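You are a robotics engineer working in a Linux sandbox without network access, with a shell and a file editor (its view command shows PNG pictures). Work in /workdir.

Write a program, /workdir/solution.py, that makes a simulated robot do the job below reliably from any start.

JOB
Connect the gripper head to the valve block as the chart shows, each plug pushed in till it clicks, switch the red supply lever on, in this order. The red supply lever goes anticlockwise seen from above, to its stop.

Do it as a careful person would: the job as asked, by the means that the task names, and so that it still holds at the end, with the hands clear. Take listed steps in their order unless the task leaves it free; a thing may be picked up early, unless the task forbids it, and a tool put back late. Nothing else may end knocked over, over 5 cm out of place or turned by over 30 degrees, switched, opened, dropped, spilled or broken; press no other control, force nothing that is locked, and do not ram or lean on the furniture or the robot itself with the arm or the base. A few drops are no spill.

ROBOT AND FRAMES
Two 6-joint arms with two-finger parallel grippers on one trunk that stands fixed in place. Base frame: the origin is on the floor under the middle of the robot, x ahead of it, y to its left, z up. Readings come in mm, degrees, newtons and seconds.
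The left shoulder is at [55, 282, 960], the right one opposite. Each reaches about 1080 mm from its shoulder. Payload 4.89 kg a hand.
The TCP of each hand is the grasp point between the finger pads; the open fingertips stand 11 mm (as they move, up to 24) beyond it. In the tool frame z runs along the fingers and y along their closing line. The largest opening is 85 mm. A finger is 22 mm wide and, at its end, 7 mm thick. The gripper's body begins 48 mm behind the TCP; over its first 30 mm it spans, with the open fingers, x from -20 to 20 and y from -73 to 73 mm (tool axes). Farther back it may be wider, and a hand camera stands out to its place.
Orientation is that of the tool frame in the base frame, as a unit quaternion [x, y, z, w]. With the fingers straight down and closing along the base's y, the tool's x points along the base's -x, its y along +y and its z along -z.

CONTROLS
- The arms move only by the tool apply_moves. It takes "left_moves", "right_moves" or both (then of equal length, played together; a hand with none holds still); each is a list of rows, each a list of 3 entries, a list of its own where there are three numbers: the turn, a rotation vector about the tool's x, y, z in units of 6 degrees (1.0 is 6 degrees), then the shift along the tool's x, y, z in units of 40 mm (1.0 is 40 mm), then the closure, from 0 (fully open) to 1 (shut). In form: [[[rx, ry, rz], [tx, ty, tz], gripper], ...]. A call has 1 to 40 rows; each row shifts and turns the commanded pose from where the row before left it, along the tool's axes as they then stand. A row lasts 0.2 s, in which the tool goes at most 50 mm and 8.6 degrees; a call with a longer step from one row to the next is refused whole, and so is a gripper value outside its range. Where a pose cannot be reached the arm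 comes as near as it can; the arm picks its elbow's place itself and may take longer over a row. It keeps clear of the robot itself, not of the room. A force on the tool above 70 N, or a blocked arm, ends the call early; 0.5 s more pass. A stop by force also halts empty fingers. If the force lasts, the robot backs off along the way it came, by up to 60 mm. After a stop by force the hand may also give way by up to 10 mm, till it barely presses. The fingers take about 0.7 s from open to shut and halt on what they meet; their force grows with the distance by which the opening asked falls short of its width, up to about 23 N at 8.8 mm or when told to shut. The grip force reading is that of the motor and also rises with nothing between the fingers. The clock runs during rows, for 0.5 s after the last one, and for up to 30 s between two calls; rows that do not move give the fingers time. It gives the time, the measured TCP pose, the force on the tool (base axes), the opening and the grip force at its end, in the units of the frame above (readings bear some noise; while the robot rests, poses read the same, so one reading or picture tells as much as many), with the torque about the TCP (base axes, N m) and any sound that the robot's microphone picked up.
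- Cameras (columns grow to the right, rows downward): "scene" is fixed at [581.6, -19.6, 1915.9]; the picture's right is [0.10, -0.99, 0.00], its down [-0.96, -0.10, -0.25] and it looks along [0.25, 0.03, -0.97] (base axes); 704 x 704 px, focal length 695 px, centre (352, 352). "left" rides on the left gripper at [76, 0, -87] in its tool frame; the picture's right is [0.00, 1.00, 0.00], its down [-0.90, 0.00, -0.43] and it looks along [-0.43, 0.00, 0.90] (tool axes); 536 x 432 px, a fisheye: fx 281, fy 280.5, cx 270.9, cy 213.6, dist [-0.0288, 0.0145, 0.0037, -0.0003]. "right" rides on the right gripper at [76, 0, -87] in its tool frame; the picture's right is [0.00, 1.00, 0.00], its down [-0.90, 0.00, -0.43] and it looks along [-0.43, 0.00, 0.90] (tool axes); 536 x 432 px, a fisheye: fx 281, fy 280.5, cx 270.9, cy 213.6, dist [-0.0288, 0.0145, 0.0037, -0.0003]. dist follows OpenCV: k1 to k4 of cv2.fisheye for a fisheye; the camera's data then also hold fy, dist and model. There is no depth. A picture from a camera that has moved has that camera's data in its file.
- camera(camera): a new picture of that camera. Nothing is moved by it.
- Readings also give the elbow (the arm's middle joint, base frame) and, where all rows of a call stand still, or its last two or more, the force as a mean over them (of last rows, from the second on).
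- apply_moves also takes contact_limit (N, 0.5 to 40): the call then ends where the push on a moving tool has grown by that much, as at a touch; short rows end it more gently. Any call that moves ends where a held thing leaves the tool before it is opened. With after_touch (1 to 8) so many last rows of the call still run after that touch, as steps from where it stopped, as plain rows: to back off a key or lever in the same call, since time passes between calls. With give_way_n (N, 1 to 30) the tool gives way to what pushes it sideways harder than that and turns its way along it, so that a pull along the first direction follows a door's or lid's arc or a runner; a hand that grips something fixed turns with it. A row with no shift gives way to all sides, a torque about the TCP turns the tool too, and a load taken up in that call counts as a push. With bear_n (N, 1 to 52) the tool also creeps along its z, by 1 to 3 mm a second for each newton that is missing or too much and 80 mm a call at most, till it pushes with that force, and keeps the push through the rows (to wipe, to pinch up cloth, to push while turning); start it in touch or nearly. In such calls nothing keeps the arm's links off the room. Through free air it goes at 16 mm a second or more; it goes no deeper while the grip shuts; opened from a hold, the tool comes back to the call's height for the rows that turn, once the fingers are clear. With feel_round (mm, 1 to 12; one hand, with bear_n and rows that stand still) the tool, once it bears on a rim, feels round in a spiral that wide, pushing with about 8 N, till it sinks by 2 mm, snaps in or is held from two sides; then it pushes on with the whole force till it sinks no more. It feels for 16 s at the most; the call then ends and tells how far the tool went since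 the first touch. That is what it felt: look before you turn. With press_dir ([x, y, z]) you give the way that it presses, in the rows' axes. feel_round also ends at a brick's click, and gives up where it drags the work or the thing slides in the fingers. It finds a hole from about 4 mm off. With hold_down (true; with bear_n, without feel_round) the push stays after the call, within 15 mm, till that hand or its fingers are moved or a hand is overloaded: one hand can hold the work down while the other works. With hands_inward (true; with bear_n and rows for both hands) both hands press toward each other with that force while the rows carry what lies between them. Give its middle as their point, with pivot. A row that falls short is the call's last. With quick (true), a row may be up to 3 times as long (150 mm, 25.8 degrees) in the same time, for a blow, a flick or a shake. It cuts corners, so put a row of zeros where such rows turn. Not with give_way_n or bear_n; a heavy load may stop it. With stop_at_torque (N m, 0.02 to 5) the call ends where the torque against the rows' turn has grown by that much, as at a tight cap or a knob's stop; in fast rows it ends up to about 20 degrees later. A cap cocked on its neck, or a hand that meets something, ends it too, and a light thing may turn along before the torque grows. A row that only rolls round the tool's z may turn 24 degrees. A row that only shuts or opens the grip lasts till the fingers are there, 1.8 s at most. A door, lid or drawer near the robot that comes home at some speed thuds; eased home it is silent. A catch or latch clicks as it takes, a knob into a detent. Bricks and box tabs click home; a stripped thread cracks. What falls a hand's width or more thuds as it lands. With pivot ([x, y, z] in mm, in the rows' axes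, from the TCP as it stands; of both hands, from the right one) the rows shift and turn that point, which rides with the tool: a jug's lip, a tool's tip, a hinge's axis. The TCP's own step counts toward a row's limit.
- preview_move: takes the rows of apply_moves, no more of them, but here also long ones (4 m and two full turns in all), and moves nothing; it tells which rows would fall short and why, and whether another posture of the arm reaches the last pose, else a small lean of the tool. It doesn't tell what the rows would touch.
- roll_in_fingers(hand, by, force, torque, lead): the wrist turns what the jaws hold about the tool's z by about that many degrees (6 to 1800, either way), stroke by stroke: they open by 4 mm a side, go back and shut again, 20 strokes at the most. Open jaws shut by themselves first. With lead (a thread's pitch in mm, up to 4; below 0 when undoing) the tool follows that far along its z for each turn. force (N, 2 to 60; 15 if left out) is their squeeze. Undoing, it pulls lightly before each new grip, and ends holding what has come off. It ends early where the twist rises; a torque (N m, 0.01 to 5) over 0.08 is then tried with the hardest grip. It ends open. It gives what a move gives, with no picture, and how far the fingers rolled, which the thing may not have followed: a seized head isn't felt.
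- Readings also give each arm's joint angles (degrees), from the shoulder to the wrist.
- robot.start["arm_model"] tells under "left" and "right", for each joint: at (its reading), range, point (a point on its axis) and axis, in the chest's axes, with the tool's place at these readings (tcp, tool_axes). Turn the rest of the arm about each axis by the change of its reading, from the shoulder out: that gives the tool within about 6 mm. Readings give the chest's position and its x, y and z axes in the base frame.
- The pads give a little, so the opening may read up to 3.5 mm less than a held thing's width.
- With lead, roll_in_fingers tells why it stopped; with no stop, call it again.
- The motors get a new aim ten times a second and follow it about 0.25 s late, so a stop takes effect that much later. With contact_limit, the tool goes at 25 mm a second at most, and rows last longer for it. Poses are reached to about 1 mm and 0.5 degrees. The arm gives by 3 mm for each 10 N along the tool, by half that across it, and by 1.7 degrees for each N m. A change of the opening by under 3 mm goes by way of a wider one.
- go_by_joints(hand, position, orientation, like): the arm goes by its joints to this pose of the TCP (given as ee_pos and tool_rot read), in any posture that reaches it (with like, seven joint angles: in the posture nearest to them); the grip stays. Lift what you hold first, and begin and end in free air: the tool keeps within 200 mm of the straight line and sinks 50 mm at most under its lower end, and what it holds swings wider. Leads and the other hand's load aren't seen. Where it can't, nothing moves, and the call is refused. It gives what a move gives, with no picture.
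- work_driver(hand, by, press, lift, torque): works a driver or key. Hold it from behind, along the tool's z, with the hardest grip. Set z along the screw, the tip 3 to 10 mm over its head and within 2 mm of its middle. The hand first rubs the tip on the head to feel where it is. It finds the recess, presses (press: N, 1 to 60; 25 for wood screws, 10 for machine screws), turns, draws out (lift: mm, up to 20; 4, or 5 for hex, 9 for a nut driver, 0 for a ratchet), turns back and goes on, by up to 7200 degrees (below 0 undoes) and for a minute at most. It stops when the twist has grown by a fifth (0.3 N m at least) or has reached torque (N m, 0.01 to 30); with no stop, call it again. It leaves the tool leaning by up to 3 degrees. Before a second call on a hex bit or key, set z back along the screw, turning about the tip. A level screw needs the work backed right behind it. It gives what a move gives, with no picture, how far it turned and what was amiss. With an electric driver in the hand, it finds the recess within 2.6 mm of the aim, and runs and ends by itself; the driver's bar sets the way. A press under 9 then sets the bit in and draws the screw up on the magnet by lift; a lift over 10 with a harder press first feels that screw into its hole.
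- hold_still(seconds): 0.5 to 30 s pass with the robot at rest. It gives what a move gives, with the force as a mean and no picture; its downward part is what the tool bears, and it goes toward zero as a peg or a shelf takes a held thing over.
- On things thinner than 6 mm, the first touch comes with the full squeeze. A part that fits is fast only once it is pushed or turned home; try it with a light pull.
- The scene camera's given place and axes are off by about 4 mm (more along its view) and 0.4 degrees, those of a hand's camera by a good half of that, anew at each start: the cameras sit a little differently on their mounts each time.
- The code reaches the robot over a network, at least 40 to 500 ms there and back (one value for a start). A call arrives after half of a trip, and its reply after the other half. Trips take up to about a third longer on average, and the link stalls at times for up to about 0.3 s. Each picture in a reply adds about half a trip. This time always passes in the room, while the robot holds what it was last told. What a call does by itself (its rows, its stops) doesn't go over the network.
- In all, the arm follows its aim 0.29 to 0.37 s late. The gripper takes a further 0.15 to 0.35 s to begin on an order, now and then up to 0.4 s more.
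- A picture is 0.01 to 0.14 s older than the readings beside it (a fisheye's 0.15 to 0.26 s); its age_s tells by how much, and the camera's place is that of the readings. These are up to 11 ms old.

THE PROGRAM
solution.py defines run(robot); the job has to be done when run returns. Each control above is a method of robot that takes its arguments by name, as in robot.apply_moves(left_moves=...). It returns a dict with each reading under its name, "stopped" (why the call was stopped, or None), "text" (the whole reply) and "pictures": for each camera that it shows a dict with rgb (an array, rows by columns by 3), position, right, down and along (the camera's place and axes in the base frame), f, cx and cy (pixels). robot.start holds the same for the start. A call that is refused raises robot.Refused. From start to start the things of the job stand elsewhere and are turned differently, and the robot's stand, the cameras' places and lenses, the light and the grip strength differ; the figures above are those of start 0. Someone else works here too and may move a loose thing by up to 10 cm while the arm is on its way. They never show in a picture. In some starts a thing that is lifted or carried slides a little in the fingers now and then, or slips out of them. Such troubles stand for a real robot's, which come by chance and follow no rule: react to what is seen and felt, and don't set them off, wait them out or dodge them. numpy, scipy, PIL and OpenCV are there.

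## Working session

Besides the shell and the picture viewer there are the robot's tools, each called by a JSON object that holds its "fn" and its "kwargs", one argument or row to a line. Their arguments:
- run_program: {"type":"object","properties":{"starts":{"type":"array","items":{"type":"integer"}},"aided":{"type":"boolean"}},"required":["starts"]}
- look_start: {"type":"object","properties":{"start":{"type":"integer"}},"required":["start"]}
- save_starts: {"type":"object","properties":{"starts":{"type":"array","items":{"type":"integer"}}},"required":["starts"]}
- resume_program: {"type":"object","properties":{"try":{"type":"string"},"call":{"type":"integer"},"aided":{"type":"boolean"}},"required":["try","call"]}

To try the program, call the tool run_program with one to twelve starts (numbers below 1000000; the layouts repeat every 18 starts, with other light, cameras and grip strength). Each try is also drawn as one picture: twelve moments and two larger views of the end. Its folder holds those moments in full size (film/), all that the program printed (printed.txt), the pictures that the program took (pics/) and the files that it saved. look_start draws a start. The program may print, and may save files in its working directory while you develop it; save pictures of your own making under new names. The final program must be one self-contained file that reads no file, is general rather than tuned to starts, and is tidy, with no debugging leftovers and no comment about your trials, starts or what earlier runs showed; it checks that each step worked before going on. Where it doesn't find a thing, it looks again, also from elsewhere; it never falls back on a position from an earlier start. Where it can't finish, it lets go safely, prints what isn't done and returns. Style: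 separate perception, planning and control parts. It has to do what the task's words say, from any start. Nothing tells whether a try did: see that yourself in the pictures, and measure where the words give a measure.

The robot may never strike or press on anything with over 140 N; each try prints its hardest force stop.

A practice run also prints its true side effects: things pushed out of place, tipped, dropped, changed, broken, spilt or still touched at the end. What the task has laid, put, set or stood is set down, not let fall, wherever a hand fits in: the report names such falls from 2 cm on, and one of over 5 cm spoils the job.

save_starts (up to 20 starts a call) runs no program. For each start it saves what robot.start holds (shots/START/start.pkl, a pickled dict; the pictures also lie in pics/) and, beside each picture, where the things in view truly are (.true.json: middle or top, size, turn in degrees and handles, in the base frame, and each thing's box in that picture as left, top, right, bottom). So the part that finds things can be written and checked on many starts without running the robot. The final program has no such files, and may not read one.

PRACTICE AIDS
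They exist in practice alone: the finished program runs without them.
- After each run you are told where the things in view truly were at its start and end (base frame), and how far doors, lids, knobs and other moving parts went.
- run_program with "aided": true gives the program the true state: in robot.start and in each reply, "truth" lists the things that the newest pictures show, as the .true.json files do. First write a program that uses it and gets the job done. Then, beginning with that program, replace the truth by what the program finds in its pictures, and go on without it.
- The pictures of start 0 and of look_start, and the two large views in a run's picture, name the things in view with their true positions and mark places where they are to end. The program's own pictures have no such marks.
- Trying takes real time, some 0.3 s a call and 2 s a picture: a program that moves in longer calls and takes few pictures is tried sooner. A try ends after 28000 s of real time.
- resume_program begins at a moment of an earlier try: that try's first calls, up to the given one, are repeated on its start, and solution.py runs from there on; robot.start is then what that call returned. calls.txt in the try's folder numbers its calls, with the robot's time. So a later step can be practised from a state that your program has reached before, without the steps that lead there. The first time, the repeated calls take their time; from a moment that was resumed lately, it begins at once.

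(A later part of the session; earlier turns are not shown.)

```bash
cd /workdir && cat src/40_control.py
```

```text
# ======================================================================================
# Control
# ======================================================================================

class Trouble(Exception):
    """A step did not go as planned."""


class Arm:
    """One arm.  Its aim is kept as a position with the yaw and tilt of tool_axes()."""

    ROW_SECONDS = 0.2
    ROW_TURN = 8.0
    ROWS_PER_CALL = 40
    SWING_ROWS = 6

    def __init__(self, robot, side):
        self.robot, self.side = robot, side
        self.kinematics = Kinematics(robot.start, side)
        self.mount = np.zeros(6)
        self.heard = ""
        self.yaw = 0.0
        self._read(robot.start)
        self._adopt_reading()
        self.closure = 0.0

    def _read(self, reply):
        self.position = np.array(reply[f"{self.side}_ee_pos"], float)
        self.axes = Rotation.from_quat(reply[f"{self.side}_tool_rot"]).as_matrix()
        self.force = np.array(reply[f"{self.side}_contact_force"], float)
        self.width = float(reply[f"{self.side}_grip_width"])
        self.stopped = reply["stopped"]
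        self.heard += " ".join(line for line in reply["text"].splitlines() if line.startswith("heard"))
        CLOCK[0] = reply["time_s"]  #DBG

    def _adopt_reading(self):
        self.aim, self.aim_axes = self.position.copy(), self.axes.copy()
        self.yaw += wrap(bearing(np.cross(self.axes[:, 1], UP)) - self.yaw)
        self.tilt = np.degrees(np.arcsin(self.axes[:, 2] @ heading(self.yaw)))

    def _send(self, rows, **options):
        self._read(self.robot.apply_moves(**{f"{self.side}_moves": rows}, **options))

    def _poses(self, waypoints, speed, steady):
        """One pose a row.  Averaging them over one swing keeps a hanging lead steady."""
        poses = [np.r_[self.aim, self.yaw, self.tilt]]
        for goal in map(np.hstack, waypoints):
            count = max(np.linalg.norm(goal[:3] - poses[-1][:3]) / (speed * self.ROW_SECONDS),
                        np.linalg.norm(goal[3:] - poses[-1][3:]) / (self.ROW_TURN - 1.0), 1.0)
            poses += list(np.linspace(poses[-1], goal, int(np.ceil(count)) + 1)[1:])
        if steady:
            padded = np.array(poses[:1] * (self.SWING_ROWS - 1) + poses + poses[-1:] * (self.SWING_ROWS - 1))
            poses = [padded[k:k + self.SWING_ROWS].mean(axis=0) for k in range(len(padded) - self.SWING_ROWS + 1)]
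        return [np.r_[self.kinematics.nearest(pose[:3], *pose[3:], 2.0), pose[3:]] for pose in poses[1:]]

    def follow(self, waypoints, speed=220.0, settle=0, steady=False, **options):
        """Goes through (position, yaw, tilt) waypoints; False where the move ended early."""
        poses = self._poses(waypoints, speed, steady)
        poses += poses[-1:] * settle
        for first in range(0, len(poses), self.ROWS_PER_CALL):
            rows, passed = [], []
            position, axes = self.aim, self.aim_axes
            for pose in poses[first:first + self.ROWS_PER_CALL]:
                turn = Rotation.from_matrix(axes.T @ tool_axes(*pose[3:])).as_rotvec(degrees=True)
                turn *= min(1.0, self.ROW_TURN / (np.linalg.norm(turn) + 1e-9))
                step = pose[:3] - position
                step *= min(1.0, 49.0 / (np.linalg.norm(step) + 1e-9))
                rows.append([(turn / 6.0).round(6).tolist(), (axes.T @ step / 40.0).round(6).tolist(), self.closure])
                position, axes = position + step, axes @ Rotation.from_rotvec(turn, degrees=True).as_matrix()
                passed.append(np.r_[position, pose[3:]])
            self._send(rows, **options)
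            if self.stopped or np.linalg.norm(self.position - position) > 15.0:
                if not options: log("   ended early:", self.stopped, self.position, position)  #DBG
                self.yaw = min(passed, key=lambda pose: np.linalg.norm(pose[:3] - self.position)
                               + abs(wrap(pose[3] - bearing(np.cross(self.axes[:, 1], UP)))))[3]
                self._adopt_reading()
                return False
            self.aim, self.aim_axes, (self.yaw, self.tilt) = position, axes, passed[-1][3:]
        return True

    def go(self, waypoints, **options):
        if not self.follow(waypoints, **options):
            raise Trouble(f"the {self.side} arm's move ended early: {self.stopped or 'out of reach'}")

    def shift(self, step, **options):
        return self.follow([(self.aim + step, self.yaw, self.tilt)], **options)

    def trim(self, goal, tolerance):
        """Takes out what the measured position still misses of the goal, beyond a tolerance."""
        for _ in range(3):
            miss = goal - self.position
            if np.all(np.abs(miss) < tolerance):
                break
            self.shift(miss * (np.abs(miss) > 0.5 * np.asarray(tolerance)), settle=1)

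    def aim_fingers(self, width):
        """Sets the opening that the fingers take during the next move."""
        self.closure = float(np.clip(1.0 - width / FULL_OPENING, 0.0, 1.0))

    def open_to(self, width):
        self.aim_fingers(width)
        self._send([[[0.0, 0.0, 0.0], [0.0, 0.0, 0.0], self.closure]])

    @property
    def holding(self):
        return self.closure == 1.0 and self.width > 6.0

    def look(self):
        view = View(self.robot.camera(camera=self.side)["pictures"][self.side]).remounted(self.mount)  #DBG
        VIEWS.append((CLOCK[0], self.side, self.width, view))  #DBG
        return view  #DBG
        return View(self.robot.camera(camera=self.side)["pictures"][self.side]).remounted(self.mount)


class Hands:
    """Both arms, of which one works at a time, and what they can do with plugs."""

    REST = np.array([330.0, 430.0, 1150.0])

    def __init__(self, robot):
        self.arms = {side: Arm(robot, side) for side in SIDES}
        self.arm = None
        self.bench = None
        self.held = None
        self.held_middle = np.zeros(3)

    def travel(self, position, yaw, tilt, **options):
        """Goes to a pose by way of a height that clears the blocks."""
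        arm, safe = self.arm, self.bench.table_z + SAFE_HEIGHT
        way = [(position, yaw, tilt)]
        if position[2] < safe:
            way.insert(0, (np.r_[position[:2], safe], yaw, tilt))
        if arm.aim[2] < safe:
            way.insert(0, (np.r_[arm.aim[:2], safe], arm.yaw, arm.tilt))
        arm.go(way, settle=1, **options)

    def rest(self):
        if self.arm:
            spot = self.REST * [1.0, SIDES[self.arm.side], 1.0]
            if self.bench:
                self.travel(spot, 0.0, 0.0)
            else:
                self.arm.go([(spot, 0.0, 0.0)])
            self.arm = None

    def use(self, side):
        if self.arm is not self.arms[side]:
            self.rest()
            self.arm = self.arms[side]

    def view_from(self, side, spot, yaw=0.0, tilt=0.0, direct=False):
        """A picture with the open hand at a place in the bench frame, or as near as it gets."""
        self.use(side)
        yaw += self.bench.yaw
        position = self.arm.kinematics.nearest(self.bench.world(spot), yaw, tilt, 8.0)
        self.arm.aim_fingers(FULL_OPENING)
        if direct:
            self.arm.go([(position, yaw, tilt)], settle=1)
        else:
            self.travel(position, yaw, tilt)
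        return self.arm.look()

    def let_go(self):
        """Opens the fingers a little and draws them up and away."""
        self.held = None
        self.arm.open_to(max(self.arm.width, 14.0) + 10.0 if self.arm.width < 30.0 else self.arm.width)
        if self.arm.aim[2] < self.bench.table_z + SAFE_HEIGHT:
            self.arm.shift(75.0 * UP, speed=120.0)

    def lower_onto(self, grasp):
        arm = self.arm
        arm.go([(grasp.position + 25.0 * UP, grasp.yaw, grasp.tilt), (grasp.position + 16.0 * UP, grasp.yaw, grasp.tilt)], speed=120.0)
        arm.follow([(grasp.position, grasp.yaw, grasp.tilt)], speed=20.0, contact_limit=8.0)
        log("   lowered", self.bench.local(arm.position) - self.bench.local(grasp.position), arm.force, arm.stopped)  #DBG
        if arm.position[2] > grasp.position[2] + 4.5:
            raise Trouble("the fingers met something above the table")
        if not arm.stopped:
            arm.trim(grasp.position, [2.5, 2.5, 0.8])

    def take(self, grasp):
        """From above a plug, picks it up and lifts it clear of the table."""
        arm = self.arm
        self.lower_onto(grasp)
        arm.open_to(0.0)
        log("   shut", arm.width, arm.force)  #DBG
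        if not 11.5 < arm.width < 15.5:
            raise Trouble(f"the fingers shut to {arm.width:.0f} mm, which is not a plug's width")
        offset = self.bench.world(grasp.plug.centre) - arm.position
        offset -= (offset @ arm.axes[:, 1]) * arm.axes[:, 1]
        self.held, self.held_middle = grasp, arm.axes.T @ offset
        arm.go([(arm.aim + 45.0 * UP, arm.yaw, arm.tilt)], speed=80.0, settle=1)
        self.check_grip()

    def check_grip(self):
        """Makes sure of the held plug, and notes how far it has slid along its axis."""
        arm, bench = self.arm, self.bench
        centre = bench.local(arm.position + arm.axes @ self.held_middle)
        slide = shift_in_hand(arm.look(), bench, self.held.plug.kind, centre, arm.yaw - bench.yaw) if arm.holding else None
        log("   in hand", arm.width, slide)  #DBG
        if slide is None or abs(slide) > 7.0:
            raise Trouble("the plug has slipped in the fingers")
        self.held_middle += arm.axes.T @ (slide * heading(arm.yaw))

    def hang_and_lay(self, spot, hang_pose, towards):
        """Lifts the held lead free, and lays its far plug down at a spot with its tail towards a point."""
        arm, bench = self.arm, self.bench
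        origin = bench.local(arm.aim)
        side = bench.world([min(origin[0], 120.0), np.clip(origin[1], -330.0, 330.0), HANG_HEIGHT])
        high = arm.kinematics.nearest(side, bench.yaw, 35.0, 10.0)
        tilt = next(t for t in (15.0, 25.0, 35.0) if t == 35.0 or arm.kinematics.reaches(high, bench.yaw, t))
        arm.go([(np.r_[arm.aim[:2], bench.table_z + SAFE_HEIGHT], arm.yaw, arm.tilt), (high, bench.yaw, tilt)], speed=140.0, steady=True)
        position, yaw, tilt = hang_pose
        arm.go([hang_pose, (position - (HANG_HEIGHT - LEAD_LENGTH - 30.0) * UP, yaw, tilt)], speed=140.0, steady=True)
        start, end = bench.local(position), np.array([-75.0 + HANG_SETBACK / 2.0, towards, 0.0])
        way = heading(bearing(end - start))
        length = np.linalg.norm((end - start)[:2])
        arm.go([(bench.world([*(start + way * along)[:2], height]), yaw, lean) for along, height, lean in
                ((15.0, LEAD_LENGTH - 5.0, tilt), (70.0, LEAD_LENGTH - 45.0, tilt), (0.65 * length, 280.0, tilt), (length, 140.0, self.held.tilt))],
               speed=110.0, steady=True)

    def place_for(self, middle):
        """Where the TCP is when the held plug's middle is at a bench point and points at the ports."""
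        return self.bench.world(middle) - tool_axes(self.bench.yaw, self.held.tilt) @ self.held_middle

    def depth(self):
        """How far the held plug's tip is past the ports' mouths."""
        return self.bench.local(self.arm.position + self.arm.axes @ self.held_middle)[0] + PLUG_TIP

    def insert(self, name):
        """Carries the held plug to a port, pushes it in till it clicks, and lets go."""
        arm, bench = self.arm, self.bench
        forward, pose = heading(bench.yaw), (bench.yaw, self.held.tilt)

        def at(depth, left=0.0, up=0.0):
            return self.place_for([depth - PLUG_TIP, PORT_Y[name] + left, PORT_Z + up])

        arm.go([(at(-30.0, up=45.0), *pose), (at(-14.0), *pose)], speed=130.0, settle=1)
        self.check_grip()
        for left, up in ((0, 0), (0, 2.5), (0, -2.5), (0, 5), (2.2, 0), (-2.2, 0), (0, -5), (0, 7.5)):
            arm.go([(at(-6.0, left, up), *pose)], speed=40.0, settle=1)
            arm.trim(at(-6.0, left, up), 0.7 if abs(bench.yaw) > 20 else [2.0, 0.7, 0.7])
            idle = arm.force @ forward
            arm.shift((4.0 - self.depth()) * forward, speed=10.0, settle=2, contact_limit=9.0)
            log("   probe", left, up, "depth %.1f" % self.depth(), arm.force @ turned(bench.yaw), bool(arm.stopped))  #DBG
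            if not arm.holding:
                raise Trouble("the plug slipped out of the fingers")
            if self.depth() > 1.2 and idle - arm.force @ forward < 7.0:
                self.push_home(name)
                return
        arm.shift(-20.0 * forward, speed=40.0)
        raise Trouble(f"the plug doesn't find its way into port {name}")

    def push_home(self, name):
        arm, forward = self.arm, heading(self.bench.yaw)
        arm.heard = ""
        arm.shift((SEATED_DEPTH + 4.5 - self.depth()) * forward, speed=8.0, settle=2, contact_limit=24.0)
        log("   pushed depth %.1f" % self.depth(), arm.force @ turned(self.bench.yaw), arm.heard, bool(arm.stopped))  #DBG
        if "snap" not in arm.heard:
            self.shove(name)
        clicked = "snap" in arm.heard
        arm.follow([(arm.position - 1.0 * forward, arm.yaw, arm.tilt)], speed=30.0)
        self.let_go()
        if not clicked:
            raise Trouble(f"the plug in port {name} didn't click")

    def shove(self, name):
        """Pushes a plug that sits in its port on its shoulder, with the fingers round its tail."""
        arm, bench = self.arm, self.bench
        forward, tilt = heading(bench.yaw), arm.tilt
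        c, s = np.cos(np.radians(tilt)), np.sin(np.radians(tilt))
        corner = np.array([FINGER_REACH * s + FINGER_HALF_WIDTH * c, 0.0, FINGER_HALF_WIDTH * s - FINGER_REACH * c])
        shoulder = np.array([BODY_REAR - SEATED_DEPTH, PORT_Y[name], PORT_Z - 4.0])
        arm.follow([(arm.position - 1.0 * forward, arm.yaw, tilt)], speed=30.0)
        arm.open_to(24.0)
        arm.go([(bench.world(shoulder - corner - [14.0, 0.0, 0.0]), bench.yaw, tilt)], speed=40.0, settle=1)
        arm.open_to(8.0)
        arm.shift(24.0 * forward, speed=10.0, contact_limit=30.0)
        log("   shoved", bench.local(arm.position) + corner - shoulder, arm.force @ turned(bench.yaw), arm.heard, bool(arm.stopped))  #DBG

    def set_down(self, spot, yaw):
        """Lays the held plug on the table at a bench point."""
        arm = self.arm
        position = self.bench.world(spot) - tool_axes(yaw, self.held.tilt) @ self.held_middle
        arm.go([(position + 70.0 * UP, yaw, self.held.tilt), (position + 18.0 * UP, yaw, self.held.tilt)], speed=120.0)
        arm.shift(-17.5 * UP, speed=20.0, contact_limit=5.0)
        self.let_go()

    def drag_cable(self, grasp, goal):
        """From above a cable, pinches it and draws it to a bench point."""
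        arm = self.arm
        self.lower_onto(grasp)
        arm.shift(-4.0 * UP, speed=6.0, contact_limit=2.5)
        arm.open_to(0.0)
        log("   pinched", arm.width, arm.force)  #DBG
        end = self.bench.world([goal[0], goal[1], 0.0]) + (grasp.position[2] - self.bench.table_z) * UP
        arm.go([(arm.aim + 60.0 * UP, arm.yaw, arm.tilt), (end + 70.0 * UP, arm.yaw, arm.tilt), (end + 12.0 * UP, arm.yaw, arm.tilt)], speed=90.0)
        self.let_go()

    def push_lever(self, stroke, tilt):
        arm, yaw = self.arm, self.bench.yaw
        arm.aim_fingers(0.0)
        self.travel(stroke[0] + 22.0 * UP, yaw, tilt)
        arm.go([(stroke[0], yaw, tilt)], speed=25.0, contact_limit=6.0)
        arm.follow([(spot, yaw, tilt) for spot in stroke[1:]], speed=20.0, settle=2, contact_limit=20.0)
        log("   lever", self.bench.local(arm.position), arm.force @ turned(yaw), arm.heard, bool(arm.stopped))  #DBG
        back = arm.position - 5.0 * heading(yaw + 90.0)
        arm.go([(back, yaw, tilt), (back + 60.0 * UP, yaw, tilt)], speed=60.0)
```

```bash
cd /workdir && cat src/50_job.py && cat src/30_planning.py
```

```text
# ======================================================================================
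# The job
# ======================================================================================

class Job:
    MAX_TROUBLES = 25
    PORT_VIEWS = [((-100, 110, 140), 0, 32), ((-70, 130, 110), -28, 15), ((-75, 40, 110), 25, 30), ((-45, 80, 85), 0, 10)]
    CHART_VIEWS = [((20, 0, 350), 0, 62), ((-30, 0, 370), 0, 60), ((20, 60, 330), -12, 68)]
    FLANK, FRONT, REAR = (0, 290, 290), (-60, 90, 270), (130, 200, 260)

    def __init__(self, robot):
        self.robot = robot
        self.hands = Hands(robot)
        self.table = Table()
        self.bench = self.planner = self.pairs = None
        self.seated = set()
        self.loose_end = (np.zeros(3), 0)
        self.other_end = np.zeros(3)
        self.lever_on = False

    # ---- looking ----

    def mirrored(self, side, spot):
        return np.array(spot, float) * [1.0, SIDES[side], 1.0]

    def take_in(self, view, middle=None, half=330.0, step=1.5):
        middle = self.bench.local(view.position) + 60.0 * heading(self.hands.arm.yaw - self.bench.yaw) if middle is None else middle
        top = TopView(view, self.bench, middle, half, step, self.hands.arm.width, self.seated)
        return top, self.table.update(top)

    def survey(self, side, spots):
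        for spot in spots:
            self.take_in(self.hands.view_from(side, self.mirrored(side, spot)))

    def sides(self):
        """Both sides, the one at work first."""
        return sorted(SIDES, key=lambda side: self.hands.arms[side] is not self.hands.arm)

    def find_fixture(self):
        hands = self.hands
        views = [View(picture) for picture in self.robot.start["pictures"].values()]
        for side in ("right", "left"):
            hands.use(side)
        bench = find_bench(views)
        for side, yaw in itertools.product(SIDES, (0.0, 40.0, -40.0)):
            if not bench:
                hands.use(side)
                hands.arm.go([(self.mirrored(side, (520, 120, 1200)), yaw, 15.0)], settle=1)
                views = views[-1:] + [hands.arm.look(), View(self.robot.camera(camera="scene")["pictures"]["scene"])]
                bench = find_bench(views[::-1])
        if not bench:
            raise Trouble("the valve block and the gripper head aren't in sight")
        hands.bench = bench

    def measure_fixture(self):
        """Fixes the fixture's place and the cameras' mounts from close views of the ports."""
        hands, overviews, close_ups = self.hands, [], []
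        for arm in hands.arms.values():
            arm.mount = np.zeros(6)
        for side in self.sides():
            overviews += [(side, hands.view_from(side, self.mirrored(side, spot))) for spot in (self.FLANK, self.FRONT)]
            hands.bench = find_bench([view for _, view in overviews], hands.bench) or hands.bench
            log("bench", hands.bench)  #DBG
            close_ups += [(side, hands.view_from(side, self.mirrored(side, spot), SIDES[side] * yaw, tilt, direct=True))
                          for spot, yaw, tilt in self.PORT_VIEWS]
        fit = calibrate(hands.bench, close_ups)
        if not fit:
            raise Trouble("the ports can't be made out")
        self.bench = hands.bench = fit[0]
        for side, arm in hands.arms.items():
            arm.mount = fit[1][side]
        for side, view in overviews:
            view = view.remounted(fit[1][side])
            self.table.update(TopView(view, self.bench, self.bench.local(view.position) + [60.0, 0.0, 0.0], 330.0, 1.5))
        self.planner = Planner(self.bench, self.table, {side: arm.kinematics for side, arm in hands.arms.items()})

    def study_chart(self):
        for side, (spot, yaw, tilt) in itertools.product(self.sides(), self.CHART_VIEWS):
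            self.pairs = read_chart(self.hands.view_from(side, spot, yaw, tilt), self.bench)
            if self.pairs:
                print("The chart says:", ", ".join("-".join(pair) for pair in self.pairs))
                return
        raise Trouble("the chart can't be read")

    def find_loose_end(self, port):
        """The free plug of the lead that is seated in a port, and the last view of it."""
        expected, since = self.loose_end
        kind, tail = PORT_KIND[port], np.array([PLUG_TAIL - SEATED_DEPTH, PORT_Y[port], PORT_Z])
        over = lambda point: (np.clip(point[0], -130.0, 0.0) + 40.0, point[1], 270.0)
        looks = [(self.sides()[0], over((2 * expected + tail) / 3))]
        looks += [(side, self.mirrored(side, spot)) for side in sorted(SIDES, key=lambda s: -SIDES[s] * expected[1])
                  for spot in ((-130, 100, 300), (-90, 300, 300), self.REAR)]
        candidates = []
        for count, (side, spot) in enumerate(looks):
            top, found = self.take_in(self.hands.view_from(side, spot))
            anchor = (top.eye + (tail - top.eye) * (top.z - top.eye[2]) / (tail[2] - top.eye[2]), 0.0)
            found = [plug for plug in found if plug.kind == kind]
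            for plug in (plug for plug in found if np.linalg.norm(plug.centre - tail) < LEAD_LENGTH + 10.0):
                links = trace(top, plug, [anchor] + [(p.along(PLUG_TAIL), p.yaw) for p in found if p is not plug])[1] > 0.75
                score = ((plug.since > since) + np.exp(-np.sum((plug.centre - expected) ** 2) / 110.0 ** 2)
                         + 1.2 * links[0] - 1.2 * links[1:].any())
                log("   candidate", plug.centre, "%.0f" % plug.yaw, plug.since > since, links, "%.2f" % score)  #DBG
                candidates.append((score, plug))
            score, plug = max(candidates, key=lambda candidate: candidate[0], default=(0.0, None))
            if score > (1.4 if count < 2 else 1.0 if count < len(looks) - 1 else 0.5):
                return plug
        return None

    # ---- working ----

    def pick(self, grasp):
        """Looks at the plug from just above it, and takes it."""
        hands, planner = self.hands, self.planner
        hands.use(grasp.side)
        hands.arm.aim_fingers(grasp.opening)
        hands.travel(planner.hover(grasp), grasp.yaw, grasp.tilt)
        _, found = self.take_in(hands.arm.look(), grasp.plug.centre, 110.0, 0.8)
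        plug = next((p for p in found if p.matches(grasp.plug) and abs(wrap(p.yaw - grasp.plug.yaw)) < 25.0), None)
        exact = plug and planner.grasp(grasp.side, plug, grasp.tilt, grasp.twist, self.seated)
        log("   hover", plug and (plug.centre - grasp.plug.centre, round(plug.yaw - grasp.plug.yaw), round(plug.misfit, 2)), exact and round(exact.cost, 1))  #DBG
        planner.setbacks.append(grasp)
        if not exact or abs(exact.yaw - grasp.yaw) > 90.0:
            raise Trouble("the plug doesn't lie as it seemed to")
        hands.take(exact)
        planner.setbacks.pop()
        self.table.plugs.remove(plug)

    def draw_out(self, plug, goal):
        """Pulls a lead by its cable towards a place where its plug can be taken."""
        hands = self.hands
        side = "left" if plug.centre[1] > 0 else "right"
        spot = plug.along(-70.0)
        top, _ = self.take_in(hands.view_from(side, (np.clip(spot[0], -150.0, 90.0) + 20.0, spot[1], 230.0)))
        grasp = self.planner.cable_grasp(plug.kind, trace(top, plug, length=200.0)[0], self.seated)
        if not grasp:
            raise Trouble("neither the plug nor its cable can be reached")
        log("drag", grasp)  #DBG
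        self.planner.setbacks.append(grasp)
        hands.use(grasp.side)
        hands.arm.aim_fingers(20.0)
        hands.travel(self.planner.hover(grasp), grasp.yaw, grasp.tilt)
        top, _ = self.take_in(hands.arm.look(), grasp.plug.centre, 110.0, 0.8)
        step = np.asarray(goal) - grasp.plug.centre[:2]
        hands.drag_cable(grasp, grasp.plug.centre[:2] + step * min(1.0, 170.0 / np.linalg.norm(step)))

    def begin_lead(self, pairs, looked):
        """Takes a loose lead and seats one of its plugs."""
        kinds = {PORT_KIND[pair[0]] for pair in pairs}
        plan = None
        sides = sorted(self.sides(), key=lambda side: not any(p.kind in kinds and SIDES[side] * p.centre[1] > 0 for p in self.table.plugs))
        for side, spots in [(sides[0], [] if looked else [self.FRONT, self.FLANK]), (sides[1], [self.FRONT, self.FLANK]),
                            (sides[1], [self.REAR, (-130, 250, 300)]), (sides[0], [self.REAR, (-130, 250, 300)])]:
            self.survey(side, spots)
            plan = self.planner.next_lead(pairs, self.seated, self.sides()[0])
            if plan:
                break
        if not plan:
            stranded = [plug for plug in self.table.plugs if plug.kind in kinds]
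            if not stranded:
                raise Trouble("no loose lead is in sight")
            plug = max(stranded, key=lambda p: box_distance(p.centre, BLOCK_BOXES))
            self.draw_out(plug, (-90.0, np.copysign(300.0, plug.centre[1])))
            return
        grasp, port, spot = plan
        log("LEAD", port, grasp.side, grasp.plug.centre, "yaw %.0f tilt %.0f twist %.0f cost %.1f" % (grasp.plug.yaw, grasp.tilt, grasp.twist, grasp.cost), "Q", spot, "plugs", len(self.table.plugs))  #DBG
        self.other_end = grasp.plug.along(-150.0)
        self.pick(grasp)
        self.other_end, self.loose_end = spot, (spot, self.table.clock)
        self.hands.hang_and_lay(spot, self.planner.hang_pose(grasp.side, spot, HANG_HEIGHT), PORT_Y[port])
        self.plug_into(port)

    def finish_lead(self, first, second):
        """Seats the free plug of the lead that hangs from the first port."""
        hands = self.hands
        plug = self.find_loose_end(first)
        grasp = plug and self.planner.second_grasp(plug, second, self.seated, hands.arm.side)
        if not grasp:
            seated = Plug(PORT_KIND[first], np.array([-SEATED_DEPTH, PORT_Y[first], PLUG_RADIUS]), 0.0)
            self.draw_out(plug or seated, (-110.0, PORT_Y[second]))
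            return
        log("END ", second, grasp.side, grasp.plug.centre, "yaw %.0f tilt %.0f twist %.0f cost %.1f" % (grasp.plug.yaw, grasp.tilt, grasp.twist, grasp.cost))  #DBG
        self.other_end, self.loose_end = np.array([-60.0, PORT_Y[first], PLUG_RADIUS]), (plug.centre, self.loose_end[1])
        self.pick(grasp)
        self.loose_end = (np.array([-70.0, PORT_Y[second], PLUG_RADIUS]), self.table.clock)
        if self.planner.can_insert(grasp.side, second, grasp.tilt):
            self.plug_into(second)
        else:
            self.put_aside()

    def plug_into(self, port):
        self.hands.insert(port)
        self.seated.add(port)
        print(f"Port {port}: clicked in.")

    def put_aside(self):
        """Lays the held plug down before the blocks, its cable drawn along them to its other end."""
        spot, yaw = self.planner.resting_place(self.hands.arm.side, self.hands.held.tilt, self.other_end)
        self.hands.set_down(spot, yaw)
        self.loose_end = (spot, self.table.clock)

    def recover(self):
        """Empties the hand and takes it away from the work."""
        hands = self.hands
        try:
            if hands.held and hands.arm.holding:
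                self.put_aside()
        except Trouble as trouble:
            print("Trouble:", trouble)
        if hands.arm and hands.bench:
            hands.let_go()

    def check_ports(self):
        """Looks whether every plug that clicked still sits fully in its port."""
        for side in self.sides():
            view = self.hands.view_from(side, self.mirrored(side, (-20, 110, 150)), 0.0, 10.0)
            top = TopView(view, self.bench, self.mirrored(side, (-20, 110, 0)), 130.0, 0.8, z=PORT_Z)
            for name in VALVE_PORTS if side == "left" else HEAD_PORTS:
                plug = top.fit_plug(PORT_KIND[name], np.array([-SEATED_DEPTH - 8.0, PORT_Y[name], PORT_Z]), [0.0])
                log("   port", name, plug.centre - [-SEATED_DEPTH, PORT_Y[name], PORT_Z], round(plug.yaw), round(plug.misfit, 2))  #DBG

    def switch_on(self):
        hands = self.hands
        side, tilt = next((side, tilt) for tilt in (0.0, 10.0, 20.0, 30.0) for side in self.sides()
                          if all(hands.arms[side].kinematics.reaches(spot + 30.0 * UP, self.bench.yaw, tilt)
                                 for spot in self.planner.lever_stroke(-90.0, tilt)))
        over = LEVER_PIVOT + [30.0, 0.0, 110.0]
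        angle = lever_angle(hands.view_from(side, over, 0.0, tilt), self.bench)
        log("lever at", angle)  #DBG
        if angle is None:
            raise Trouble("the lever isn't in sight")
        hands.push_lever(self.planner.lever_stroke(angle, tilt), tilt)
        angle = lever_angle(hands.view_from(side, over, 0.0, tilt), self.bench)
        log("lever at", angle)  #DBG
        if angle is None or angle < -6.0:
            raise Trouble("the lever hasn't reached its stop")
        self.lever_on = True

    def step(self):
        if not self.hands.bench:
            self.find_fixture()
        elif not self.planner:
            self.measure_fixture()
        elif not self.pairs:
            self.study_chart()
        else:
            half = [(a, b) for pair in self.pairs for a, b in (pair, pair[::-1]) if a in self.seated and b not in self.seated]
            untouched = [pair for pair in self.pairs if self.seated.isdisjoint(pair)]
            if half:
                self.finish_lead(*half[0])
            elif untouched:
                self.begin_lead(untouched, self.table.clock <= 4)
            else:
                self.check_ports()
                self.switch_on()

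    def run(self):
        troubles = 0
        while not self.lever_on and troubles < self.MAX_TROUBLES:
            try:
                self.step()
            except Trouble as trouble:
                print("Trouble:", trouble)
                troubles += 1
                self.recover()
        self.hands.rest()
        if self.lever_on:
            print("Done: all leads are connected and the supply is on.")
        else:
            print("Not done: ports", " ".join(sorted(set(PORT_Y) - self.seated)) or "(none)", "are empty and the supply is off.")


def run(robot):
    Job(robot).run()


# ======================================================================================
# Planning
# ======================================================================================

SIDES = {"left": 1.0, "right": -1.0}
TILT_COST = {10.0: 0.0, 0.0: 0.5, 20.0: 0.6, 30.0: 2.0, 40.0: 4.0}
TWIST_COST = {0.0: 0.0, -12.0: 1.5, 12.0: 1.5, -24.0: 4.0, 24.0: 4.0}
TABLE_CLEARANCE = 1.5
HOVER, SAFE_HEIGHT = 70.0, 175.0
HANG_HEIGHT, HANG_SETBACK = LEAD_LENGTH + 130.0, 45.0


@dataclass
class Grasp:
    """A pose of the hand in the base frame at which it takes hold of a plug or a cable."""
    side: str
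    plug: Plug
    position: np.ndarray
    yaw: float
    tilt: float
    twist: float
    cost: float

    @property
    def opening(self):
        return 26.0 + 0.4 * abs(self.twist)


def hand_hull(opening):
    """Points on the outside of the hand, in the tool frame."""
    half = opening / 2.0
    sections = [(24, 11, half + 7), (5, 11, half + 10), (-13, 12, half + 14), (-27, 18, half + 32),
                (-45, 20, 0.6 * half + 47), (-63, 20, 0.3 * half + 61), (-85, 38, 0.3 * half + 55),
                (-120, 42, 42), (-170, 45, 45), (-230, 60, 60)]
    rim = [(i, j) for i, j in itertools.product((-1, -0.5, 0, 0.5, 1), repeat=2) if max(abs(i), abs(j)) == 1]
    camera = CAMERA_IN_TOOL + grid([-25, 0, 22], [-24, 0, 24], [-35, 8]).reshape(-1, 3)
    return np.vstack([[(i * x, j * y, z) for z, x, y in sections for i, j in rim], camera])


def grip_offset(tilt):
    """The TCP from the middle of a plug that lies on the table: (along the plug, 0, up)."""
    c, s = np.cos(np.radians(tilt)), np.sin(np.radians(tilt))
    return np.array([8.0 - FINGER_REACH * s - FINGER_HALF_WIDTH * c, 0.0,
                     TABLE_CLEARANCE + FINGER_REACH * c + FINGER_HALF_WIDTH * s - PLUG_RADIUS])


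class Planner:
    """Chooses which plug goes next, in which hand, and where a lead's other end is laid."""

    def __init__(self, bench, table, kinematics):
        self.bench, self.table, self.kinematics = bench, table, kinematics
        self.setbacks = []

    def clearance(self, position, yaw, tilt, opening, seated):
        hull = self.bench.local(position + hand_hull(opening) @ tool_axes(yaw, tilt).T)
        return box_distance(hull, BLOCK_BOXES[1:] + CHART_BOXES + [WALL_BOX] + seated_boxes(seated)).min()

    def hover(self, grasp):
        return self.kinematics[grasp.side].nearest(grasp.position + HOVER * UP, grasp.yaw, grasp.tilt, 8.0)

    def grasp(self, side, plug, tilt, twist, seated):
        """The grasp with this tilt and this twist from the plug's axis, or None."""
        position = self.bench.world(plug.centre + turned(plug.yaw + twist) @ grip_offset(tilt))
        yaw = wrap(self.bench.yaw + plug.yaw + twist)
        for yaw in (yaw, yaw - 360.0 * np.sign(yaw)):
            if self.kinematics[side].reaches(position + 25.0 * UP, yaw, tilt, 5.0):
                break
        else:
            return None
        grasp = Grasp(side, plug, position, yaw, tilt, twist, TILT_COST[tilt] + TWIST_COST[twist])
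        clearance = min(self.clearance(spot, yaw, tilt, grasp.opening, seated) for spot in (position, self.hover(grasp)))
        soles = grid(np.arange(-16.0, 11.0, 2.0), np.r_[-23:-11:2, 13:24:2], [0.0]).reshape(-1, 3) @ turned(plug.yaw + twist).T + plug.centre
        if clearance < 3.0 or box_distance(soles - [0, 0, 4], BLOCK_BOXES[:1]).min() < 0.5:
            return None
        grasp.cost += max(20.0 - clearance, 0.0) / 5.0 + 14.0 * self.table.clutter_at(soles).mean()
        grasp.cost += sum(1.5 + 1.5 * (old.tilt == tilt and old.twist == twist) for old in self.setbacks
                          if np.linalg.norm(old.plug.centre - plug.centre) < 25.0)
        return grasp

    def grasps(self, plug, seated, twists=TWIST_COST):
        options = (self.grasp(side, plug, tilt, twist, seated) for side, tilt, twist in itertools.product(SIDES, TILT_COST, twists))
        return sorted((grasp for grasp in options if grasp), key=lambda grasp: grasp.cost)

    def can_insert(self, side, name, tilt):
        seat = self.bench.world(np.array([6.0 - SEATED_DEPTH, PORT_Y[name], PORT_Z + 20.0]) + grip_offset(tilt))
        return self.kinematics[side].reaches(seat, self.bench.yaw, tilt, 6.0)

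    def hang_pose(self, side, spot, height):
        """The pose at which the far plug of the held lead hangs over a spot, or None."""
        position = self.bench.world([spot[0] + HANG_SETBACK, spot[1], height])
        return next(((position, self.bench.yaw, tilt) for tilt in (15.0, 25.0, 35.0, 45.0)
                     if self.kinematics[side].reaches(position, self.bench.yaw, tilt)), None)

    def open_spots(self, near, low, high):
        """Places before the blocks, between two distances from a point, and what speaks against each."""
        spots = grid(np.arange(-165.0, -64.0, 10.0), np.arange(-390.0, 391.0, 15.0), [PLUG_RADIUS]).reshape(-1, 3)
        span = np.linalg.norm(spots[:, :2] - near[:2], axis=1)
        cost = (20.0 * self.table.clutter_at(spots, 22.0) + np.maximum(100.0 - edge_distance(spots), 0.0) / 25.0
                + np.maximum(100.0 - box_distance(spots, BLOCK_BOXES), 0.0) / 12.0 + np.maximum(low - span, 0.0) / 25.0)
        for plug in self.table.plugs:
            cost += 3.0 * np.exp(-np.sum((spots - plug.centre) ** 2, axis=1) / 70.0 ** 2)
        order = [k for k in np.argsort(cost) if span[k] <= high]
        return spots[order], cost[order]

    def landing(self, side, first, second, seated):
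        """(cost, spot) for laying down the far plug of a lead that goes into the first port."""
        tail = np.array([-40.0, PORT_Y[first], PLUG_RADIUS])
        best = (np.inf, None)
        for spot, cost in itertools.islice(zip(*self.open_spots(tail, 190.0, 275.0)), 0, 90, 2):
            if cost >= best[0]:
                break
            if self.hang_pose(side, spot, HANG_HEIGHT):
                laid = Plug(PORT_KIND[first], spot, bearing(spot - tail))
                onward = [g.cost for g in self.grasps(laid, seated, (0.0, -12.0, 12.0)) if self.can_insert(g.side, second, g.tilt)]
                best = min(best, (cost + min(onward, default=8.0), spot), key=lambda option: option[0])
        return best

    def resting_place(self, side, tilt, other_end):
        """(spot, yaw of the hand) for putting a plug down without its cable going over the table's edge."""
        spots, costs = self.open_spots(other_end, 200.0, 265.0)
        for k in np.argsort(costs + np.abs(spots[:, 1]) / 80.0 + np.abs(spots[:, 0] + 100.0) / 20.0):
            yaw = self.bench.yaw + np.copysign(75.0, spots[k, 1] - other_end[1])
            if self.kinematics[side].reaches(self.bench.world(spots[k] + 90.0 * UP), yaw, tilt):
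                return spots[k], yaw
        return np.array([-100.0, 0.6 * other_end[1], PLUG_RADIUS]), self.bench.yaw

    def next_lead(self, pairs, seated, side_at_work):
        """(grasp, port, landing spot) for the lead that is best begun next, or None."""
        landings, options = {}, []
        grasps = sorted((grasp for plug in self.table.plugs for grasp in self.grasps(plug, seated)), key=lambda g: g.cost)
        for grasp, pair in itertools.product(grasps, pairs):
            for first, second in (pair, pair[::-1]):
                cost = grasp.cost + 1.0 * (grasp.side != side_at_work) + (300.0 - abs(PORT_Y[first] - PORT_Y[second])) / 100.0
                if PORT_KIND[first] != grasp.plug.kind or any(cost >= option[0] for option in options):
                    continue
                if self.can_insert(grasp.side, first, grasp.tilt):
                    if (grasp.side, first) not in landings:
                        landings[grasp.side, first] = self.landing(grasp.side, first, second, seated)
                    landing_cost, spot = landings[grasp.side, first]
                    if spot is not None:
                        options.append((cost + landing_cost, grasp, first, spot))
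        return min(options, key=lambda option: option[0])[1:] if options else None

    def second_grasp(self, plug, port, seated, side_at_work):
        """The best grasp on a lead's free end; one that reaches the port goes before any other."""
        return min(self.grasps(plug, seated), default=None, key=lambda grasp: grasp.cost + 0.5 * (grasp.side != side_at_work)
                   + 10.0 * (not self.can_insert(grasp.side, port, grasp.tilt)))

    def cable_grasp(self, kind, course, seated):
        """The best grasp on a cable along its course of bench points, or None."""
        options = []
        for k in range(8, len(course) - 2, 3):
            yaw = bearing(course[k + 2] - course[k - 2])
            spot = np.r_[course[k], PLUG_RADIUS]
            if edge_distance(spot) > 20.0:
                options += [(grasp.cost + k / 15.0, grasp) for way in (0.0, 180.0)
                            for grasp in self.grasps(Plug(kind, spot, wrap(yaw + way)), seated, (0.0,))[:1]]
        return min(options, key=lambda option: option[0])[1] if options else None

    def lever_stroke(self, angle, tilt):
        """Places of the TCP, from behind the handle round to a little past its stop."""
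        c, s = np.cos(np.radians(tilt)), np.sin(np.radians(tilt))
        fingertips = np.array([FINGER_REACH * s, 0.0, -FINGER_REACH * c - FINGER_HALF_WIDTH * s])
        stroke = []
        for turn in np.arange(angle - 14.0, 15.0, 6.0):
            push = heading(turn + 90.0)
            standoff = 6.0 + FINGER_HALF_WIDTH * abs(push[0]) + FINGER_THICKNESS * abs(push[1])
            stroke.append(LEVER_PIVOT + 31.0 * heading(turn) - standoff * push - 6.0 * UP - fingertips)
        return self.bench.world(stroke)
```

```bash
cd /workdir && cat src/20_perception.py src/22_leads.py
```

```text
# ======================================================================================
# Perception
# ======================================================================================

def ramp(values, low, high):
    return np.clip((values - low) / (high - low), 0.0, 1.0).astype(np.float32)


class Colours:
    """Soft masks of the job's colours in a view, free of the picture's colour cast."""

    TABLE_TINT = np.array([0.06, -0.11])

    def __init__(self, view):
        smooth = cv2.GaussianBlur(view.rgb.astype(np.float32), (0, 0), 0.6)
        log = np.log(smooth + 8.0)
        tint = np.stack([log[..., 0] - log[..., 1], log[..., 2] - log[..., 1]], axis=-1)
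        self.light = log.mean(axis=-1)
        table = self.TABLE_TINT
        for reach in (0.16, 0.08):
            near = np.linalg.norm(tint - table, axis=-1) < reach
            if near.sum() > 500:
                bright = near & (self.light >= np.percentile(self.light[near], 70))
                table = np.median(tint[bright], axis=0)
        red, blue = np.moveaxis(tint - table, -1, 0).astype(np.float32)
        self.blueness = blue - red
        self.greenness = -red - np.maximum(blue + 0.2, 0.0)
        self.body = {AIR: ramp(blue + 0.5 * red, 0.2, 0.4) * ramp(-red, 0.0, 0.08), SENSOR: ramp(np.minimum(-red, -blue), 0.08, 0.25)}
        self.layers = np.dstack([self.light, red, blue])
        self.red = ramp(red, 0.35, 0.55) * ramp(blue, -0.4, -0.25)
        self.yellow = ramp(-blue, 0.25, 0.45) * ramp(red, -0.05, 0.05)


def landmark_points():
    """Points on top of the fixture: yellow ones, red ones, and ones that are neither."""
    yellow = grid([9, 14, 20, 25, 30], np.linspace(-209, -11, 23), [BAR_Z]).reshape(-1, 3)
    red = grid([27, 30, 33], np.linspace(11, 63, 10), [115]).reshape(-1, 3)
    plain = np.vstack([grid([12, 20], np.linspace(80, 205, 12), [BAR_Z]).reshape(-1, 3),
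                       grid([39], np.r_[-170:-49:10], [BAR_Z]).reshape(-1, 3),
                       grid([12, 20, 28], [-232, 10], [BAR_Z]).reshape(-1, 3),
                       grid([30], [-2, 2, 72, 76], [115]).reshape(-1, 3)])
    return yellow, red, plain


def bench_score(sights, bench):
    """How well the yellow bar and the red lever fit the (view, yellow, red) sights."""
    bar, lever, plain = (bench.world(points)[None] for points in landmark_points())
    scores = [view.sample(yellow, bar).mean() + 0.6 * view.sample(red, lever).mean()
              - 0.6 * np.maximum(view.sample(yellow, plain[:, :-4]), 0).mean()
              - 0.2 * view.sample(red, plain[:, -4:]).mean() for view, yellow, red in sights]
    return float(np.mean(scores))


def find_bench(views, guess=None):
    """Rough place of the two blocks, or None.  Views from several sides fix the height."""
    colours = [Colours(view) for view in views]

    def sights(blur):
        return [(view, cv2.GaussianBlur(c.yellow, (0, 0), blur), cv2.GaussianBlur(c.red, (0, 0), blur))
                for view, c in zip(views, colours)]

    def posed(x):
        return Bench(np.array(x[:3]), x[3])

    coarse, fine = sights(2.0), sights(0.8)
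    guesses = [(0.0, (*guess.origin, guess.yaw))] if guess else []
    for view, c in zip(views, [] if guess else colours):
        count, _, stats, centres = cv2.connectedComponentsWithStats((c.red > 0.5).astype(np.uint8))
        blobs = [k for k in np.argsort(-stats[:, cv2.CC_STAT_AREA]) if k and stats[k, cv2.CC_STAT_AREA] > 25]
        for k, z, yaw in itertools.product(blobs[:2], range(550, 951, 40), range(-80, 81, 5)):
            lever = view.at_height(centres[k], z + LEVER_PIVOT[2])
            x = np.r_[lever - turned(yaw) @ (LEVER_PIVOT - [0, 14, 0]), yaw]
            guesses.append((bench_score(coarse, posed(x)), tuple(x)))
    if not guesses:
        return None
    best = np.array(max(guesses)[1])
    along = (best[:3] - views[0].position) / np.linalg.norm(best[:3] - views[0].position)
    steps = np.array([[0, 0, 0, 0], [5, 0, 0, 0], [0, 5, 0, 0], [*(25 * along), 0], [0, 0, 0, 2]])
    for stage in (coarse, fine):
        fit = minimize(lambda x: -bench_score(stage, posed(x)), best, method="Nelder-Mead",
                       options={"initial_simplex": best + steps, "xatol": 0.3, "fatol": 1e-3})
        best = fit.x
    return posed(best) if -fit.fun > 0.6 else None


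def lever_angle(view, bench):
    """Where the red handle points, in the bench frame, or None where it isn't seen."""
    angles = np.arange(-130.0, 60.0)
    handle = grid(np.arange(16.0, 43.0, 2.0), [-4.0, 0.0, 4.0], [6.0]).reshape(-1, 3)
    points = np.array([LEVER_PIVOT + handle @ turned(angle).T for angle in angles])
    cover = view.sample(Colours(view).red, bench.world(points)).mean(axis=1)
    return angles[cover > 0.9 * cover.max()].mean() if cover.max() > 0.6 else None


@dataclass(eq=False)
class Plug:
    """A plug lying on the table: its middle and heading in the bench frame."""
    kind: str
    centre: np.ndarray
    yaw: float
    misfit: float = 0.0
    since: int = 0

    def along(self, offset):
        return self.centre + offset * heading(self.yaw)

    def matches(self, other):
        return self.kind == other.kind and np.linalg.norm(self.centre - other.centre) < 12.0


def clear_of_hand(view, points, opening):
    """Whether a hand camera sees these points past its own fingers."""
    rays = (points - view.position) @ view.axes @ CAMERA_AXES_IN_TOOL.T
    steps = (FINGER_HALF_WIDTH + 2.0 - CAMERA_IN_TOOL[0]) / np.minimum(rays[..., 0], -1e-6)
    y, z = np.abs(steps * rays[..., 1]), CAMERA_IN_TOOL[2] + steps * rays[..., 2]
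    tip = FINGER_REACH + 4.0 - 11.0 * (opening / FULL_OPENING) ** 2
    finger = (z < tip) & (y > 0.36 * opening) & (y < opening / 2 + 14.0 + 1.1 * np.maximum(tip - 20.0 - z, 0.0))
    return ~finger & (z > -35.0)


class TopView:
    """A hand camera's picture laid out flat at one height, on a grid of bench points."""

    def __init__(self, view, bench, middle, half, step, opening=FULL_OPENING, seated=(), z=PLUG_RADIUS):
        self.step, self.z = step, z
        self.corner = np.asarray(middle[:2], float) - half
        span = np.arange(0.0, 2 * half + step / 2, step)
        self.points = grid(self.corner[0] + span, self.corner[1] + span, [z])[:, :, 0]
        self.eye = bench.local(view.position)
        world = bench.world(self.points)
        colours = Colours(view)
        rows, columns = np.indices(colours.light.shape)
        lit = (np.hypot(columns - view.centre[0], rows - view.centre[1]) < 0.98 * view.focal[0]).astype(np.float32)
        self.seen = ((view.sample(lit, world) > 0.99) & clear_of_hand(view, world, opening)
                     & ~hidden_by(BLOCK_BOXES + CHART_BOXES + seated_boxes(seated), self.eye, self.points))
        self.body = {kind: view.sample(mask, world) * self.seen for kind, mask in colours.body.items()}
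        layers = view.sample(colours.layers, world)
        self.contrast = (layers - self._ground(layers)) * self.seen[..., None]
        self.thing = ramp(np.linalg.norm(self.contrast * [1.0, 1.5, 1.5], axis=-1), 0.07, 0.2)

    def _ground(self, layers):
        """The colours of the surface under the leads."""
        skip = max(int(round(3.0 / self.step)), 1)
        nearest = ndimage.distance_transform_edt(~self.seen[::skip, ::skip], return_distances=False, return_indices=True)
        coarse = np.clip((layers[::skip, ::skip][tuple(nearest)] - [3.0, 0, 0]) * 90 + [0, 128, 128], 0, 255)
        ground = (cv2.medianBlur(coarse.round().astype(np.uint8), 15).astype(np.float32) - [0, 128, 128]) / 90 + [3.0, 0, 0]
        return cv2.resize(ground.astype(np.float32), None, fx=skip, fy=skip)[:layers.shape[0], :layers.shape[1]]

    def at(self, image, points):
        cells = np.moveaxis((np.asarray(points)[..., :2] - self.corner) / self.step, -1, 0)
        return ndimage.map_coordinates(image.astype(np.float32, copy=False), cells, order=1)

    def _outline(self, points, pose, blur):
        """Soft masks of a plug's coloured parts and of all of it, as this view would show them."""
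        axis, across = heading(pose[2]), heading(pose[2] + 90.0)
        offset, rays = points - np.r_[pose[:2], self.z], points - self.eye
        lean, skew = rays @ axis / rays[:, 2], rays @ across / rays[:, 2]
        stretch = np.sqrt(1.0 + skew ** 2)
        miss = np.abs(offset @ across) / stretch
        nearest = offset @ axis - lean * (offset @ across) * skew / stretch ** 2

        def soft(inside):
            return 0.5 + 0.5 * np.tanh(inside / blur)

        def cylinder(rear, front, radius):
            chord = lean * np.sqrt(np.maximum(radius ** 2 - miss ** 2, 0.0)) / stretch
            cover = soft(radius - miss) * soft(nearest + np.abs(chord) - rear) * soft(front - nearest + np.abs(chord))
            return cover, nearest + chord

        barrel, entry = cylinder(BODY_REAR, COLLAR_FRONT, PLUG_RADIUS)
        relief, pin = cylinder(PLUG_TAIL, BODY_REAR, 3.0)[0], cylinder(COLLAR_FRONT, PLUG_TIP, 3.5)[0]
        coloured = np.maximum(barrel * soft(BODY_FRONT - entry), relief * (1.0 - barrel * soft(entry - BODY_FRONT)))
        return coloured, np.maximum(np.maximum(barrel, relief), pin)

    def fit_plug(self, kind, spot, yaws=range(0, 360, 20)):
        """The plug whose coloured body shows at this spot."""
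        distance = np.linalg.norm(spot - self.eye)
        near = self.seen & (np.linalg.norm(self.points - spot, axis=-1) < 36.0)
        points, body, thing = self.points[near], self.body[kind][near], self.thing[near]
        blur = 0.6 + distance / 350.0

        def misses(pose):
            coloured, whole = self._outline(points, pose, blur)
            return np.r_[body - coloured, 0.7 * whole * (1.0 - thing), 0.25 * (1.0 - whole) * thing]

        lean = (spot - self.eye) / (spot - self.eye)[2]
        guesses = [np.r_[spot[:2] + (6.0 + 2.0 * lean @ heading(yaw)) * heading(yaw)[:2], yaw] for yaw in yaws]
        guesses.sort(key=lambda pose: np.sum(misses(pose) ** 2))
        starts = guesses[:1] + [g for g in guesses if abs(wrap(g[2] - guesses[0][2])) > 100][:1]
        fit = min((least_squares(misses, g, diff_step=None, x_scale=[1, 1, 4], max_nfev=12) for g in starts), key=lambda f: f.cost)
        coloured = self._outline(points, fit.x, blur)[0]
        body = body * (np.linalg.norm(points[:, :2] - fit.x[:2] + 4.0 * heading(fit.x[2])[:2], axis=1) < 19.0)
        misfit = np.sum((body - coloured) ** 2) / (np.sum(body ** 2) + np.sum(coloured ** 2) + 1e-6)
        if np.sum(coloured) * self.step ** 2 < 150.0:
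            misfit = 1.0
        return Plug(kind, np.r_[fit.x[:2], self.z], wrap(fit.x[2]), misfit)

    def plugs(self, kinds=(AIR, SENSOR)):
        found = []
        for kind in kinds:
            blob = cv2.GaussianBlur(self.body[kind], (0, 0), 3.5 / self.step)
            peaks = (blob > 0.55) & (blob == ndimage.maximum_filter(blob, int(13 / self.step)))
            for spot in self.points[peaks & (edge_distance(self.points) > -60.0)]:
                found.append(self.fit_plug(kind, spot))
        found.sort(key=lambda plug: plug.misfit)
        return [plug for k, plug in enumerate(found) if plug.misfit < 0.2 and not any(plug.matches(p) for p in found[:k])]


class Table:
    """What is known to lie on the table, pieced together from top views."""

    STEP = 2.0

    def __init__(self):
        self.corner = TABLE_LOW - 60.0
        self.points = grid(*(np.arange(low - 60.0, high + 60.0, self.STEP) for low, high in zip(TABLE_LOW, TABLE_HIGH)), [PLUG_RADIUS])[:, :, 0]
        self.clutter = np.full(self.points.shape[:2], 0.06, np.float32)
        self.plugs = []
        self.clock = 0

    def update(self, top):
        """Takes in a view.  A plug keeps the time since which it has lain as it does."""
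        self.clock += 1
        margin = ndimage.distance_transform_edt(np.pad(top.seen, 1))[1:-1, 1:-1] * top.step
        margin *= np.linalg.norm(top.points - top.eye, axis=-1) < 1.6 * top.eye[2]
        shown = top.at(margin, self.points) > 3.0
        self.clutter[shown] = top.at(top.thing, self.points[shown])
        found = [plug for plug in top.plugs() if top.at(margin, [plug.along(-6.0)])[0] > 3.0]
        for plug in found:
            plug.since = min((old.since for old in self.plugs if old.matches(plug)), default=self.clock)
        self.plugs = found + [old for old in self.plugs if top.at(margin, [old.centre])[0] < 15.0
                              and not any(old.matches(plug) for plug in found)]
        return found

    def clutter_at(self, points, blur=0.0):
        clutter = cv2.GaussianBlur(self.clutter, (0, 0), blur / self.STEP) if blur else self.clutter
        cells = np.moveaxis((points[..., :2] - self.corner) / self.STEP, -1, 0)
        return ndimage.map_coordinates(clutter, cells, order=1)


def shift_in_hand(view, bench, kind, centre, yaw):
    """How far ahead of its expected place the held plug sits, or None where it isn't seen.

    It goes by the step in brightness from the dark body to the collar.
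    """
    step = 0.25
    offsets = np.arange(-30.0, 14.0, step)
    ridge = bench.world(grid(offsets, [-2.5, -1.5, 0.0, 1.5, 2.5], [PLUG_RADIUS - 0.3])[:, :, 0] @ turned(yaw).T + centre)
    colours = Colours(view)
    _, red, blue = np.moveaxis(np.median(view.sample(colours.layers, ridge), axis=1), -1, 0)
    tint = blue if kind == AIR else -blue
    edge = -ndimage.gaussian_filter1d(tint, 0.7 / step, order=1) / step
    behind = ndimage.uniform_filter1d(tint, 81, origin=40, mode="nearest")
    best = np.argmax(edge * (behind > 0.2) * (offsets > -12.0))
    log("      edge %.2f behind %.2f" % (edge[best], behind[best]))  #DBG
    return offsets[best] - BODY_FRONT if edge[best] > 0.04 and behind[best] > 0.2 else None
```

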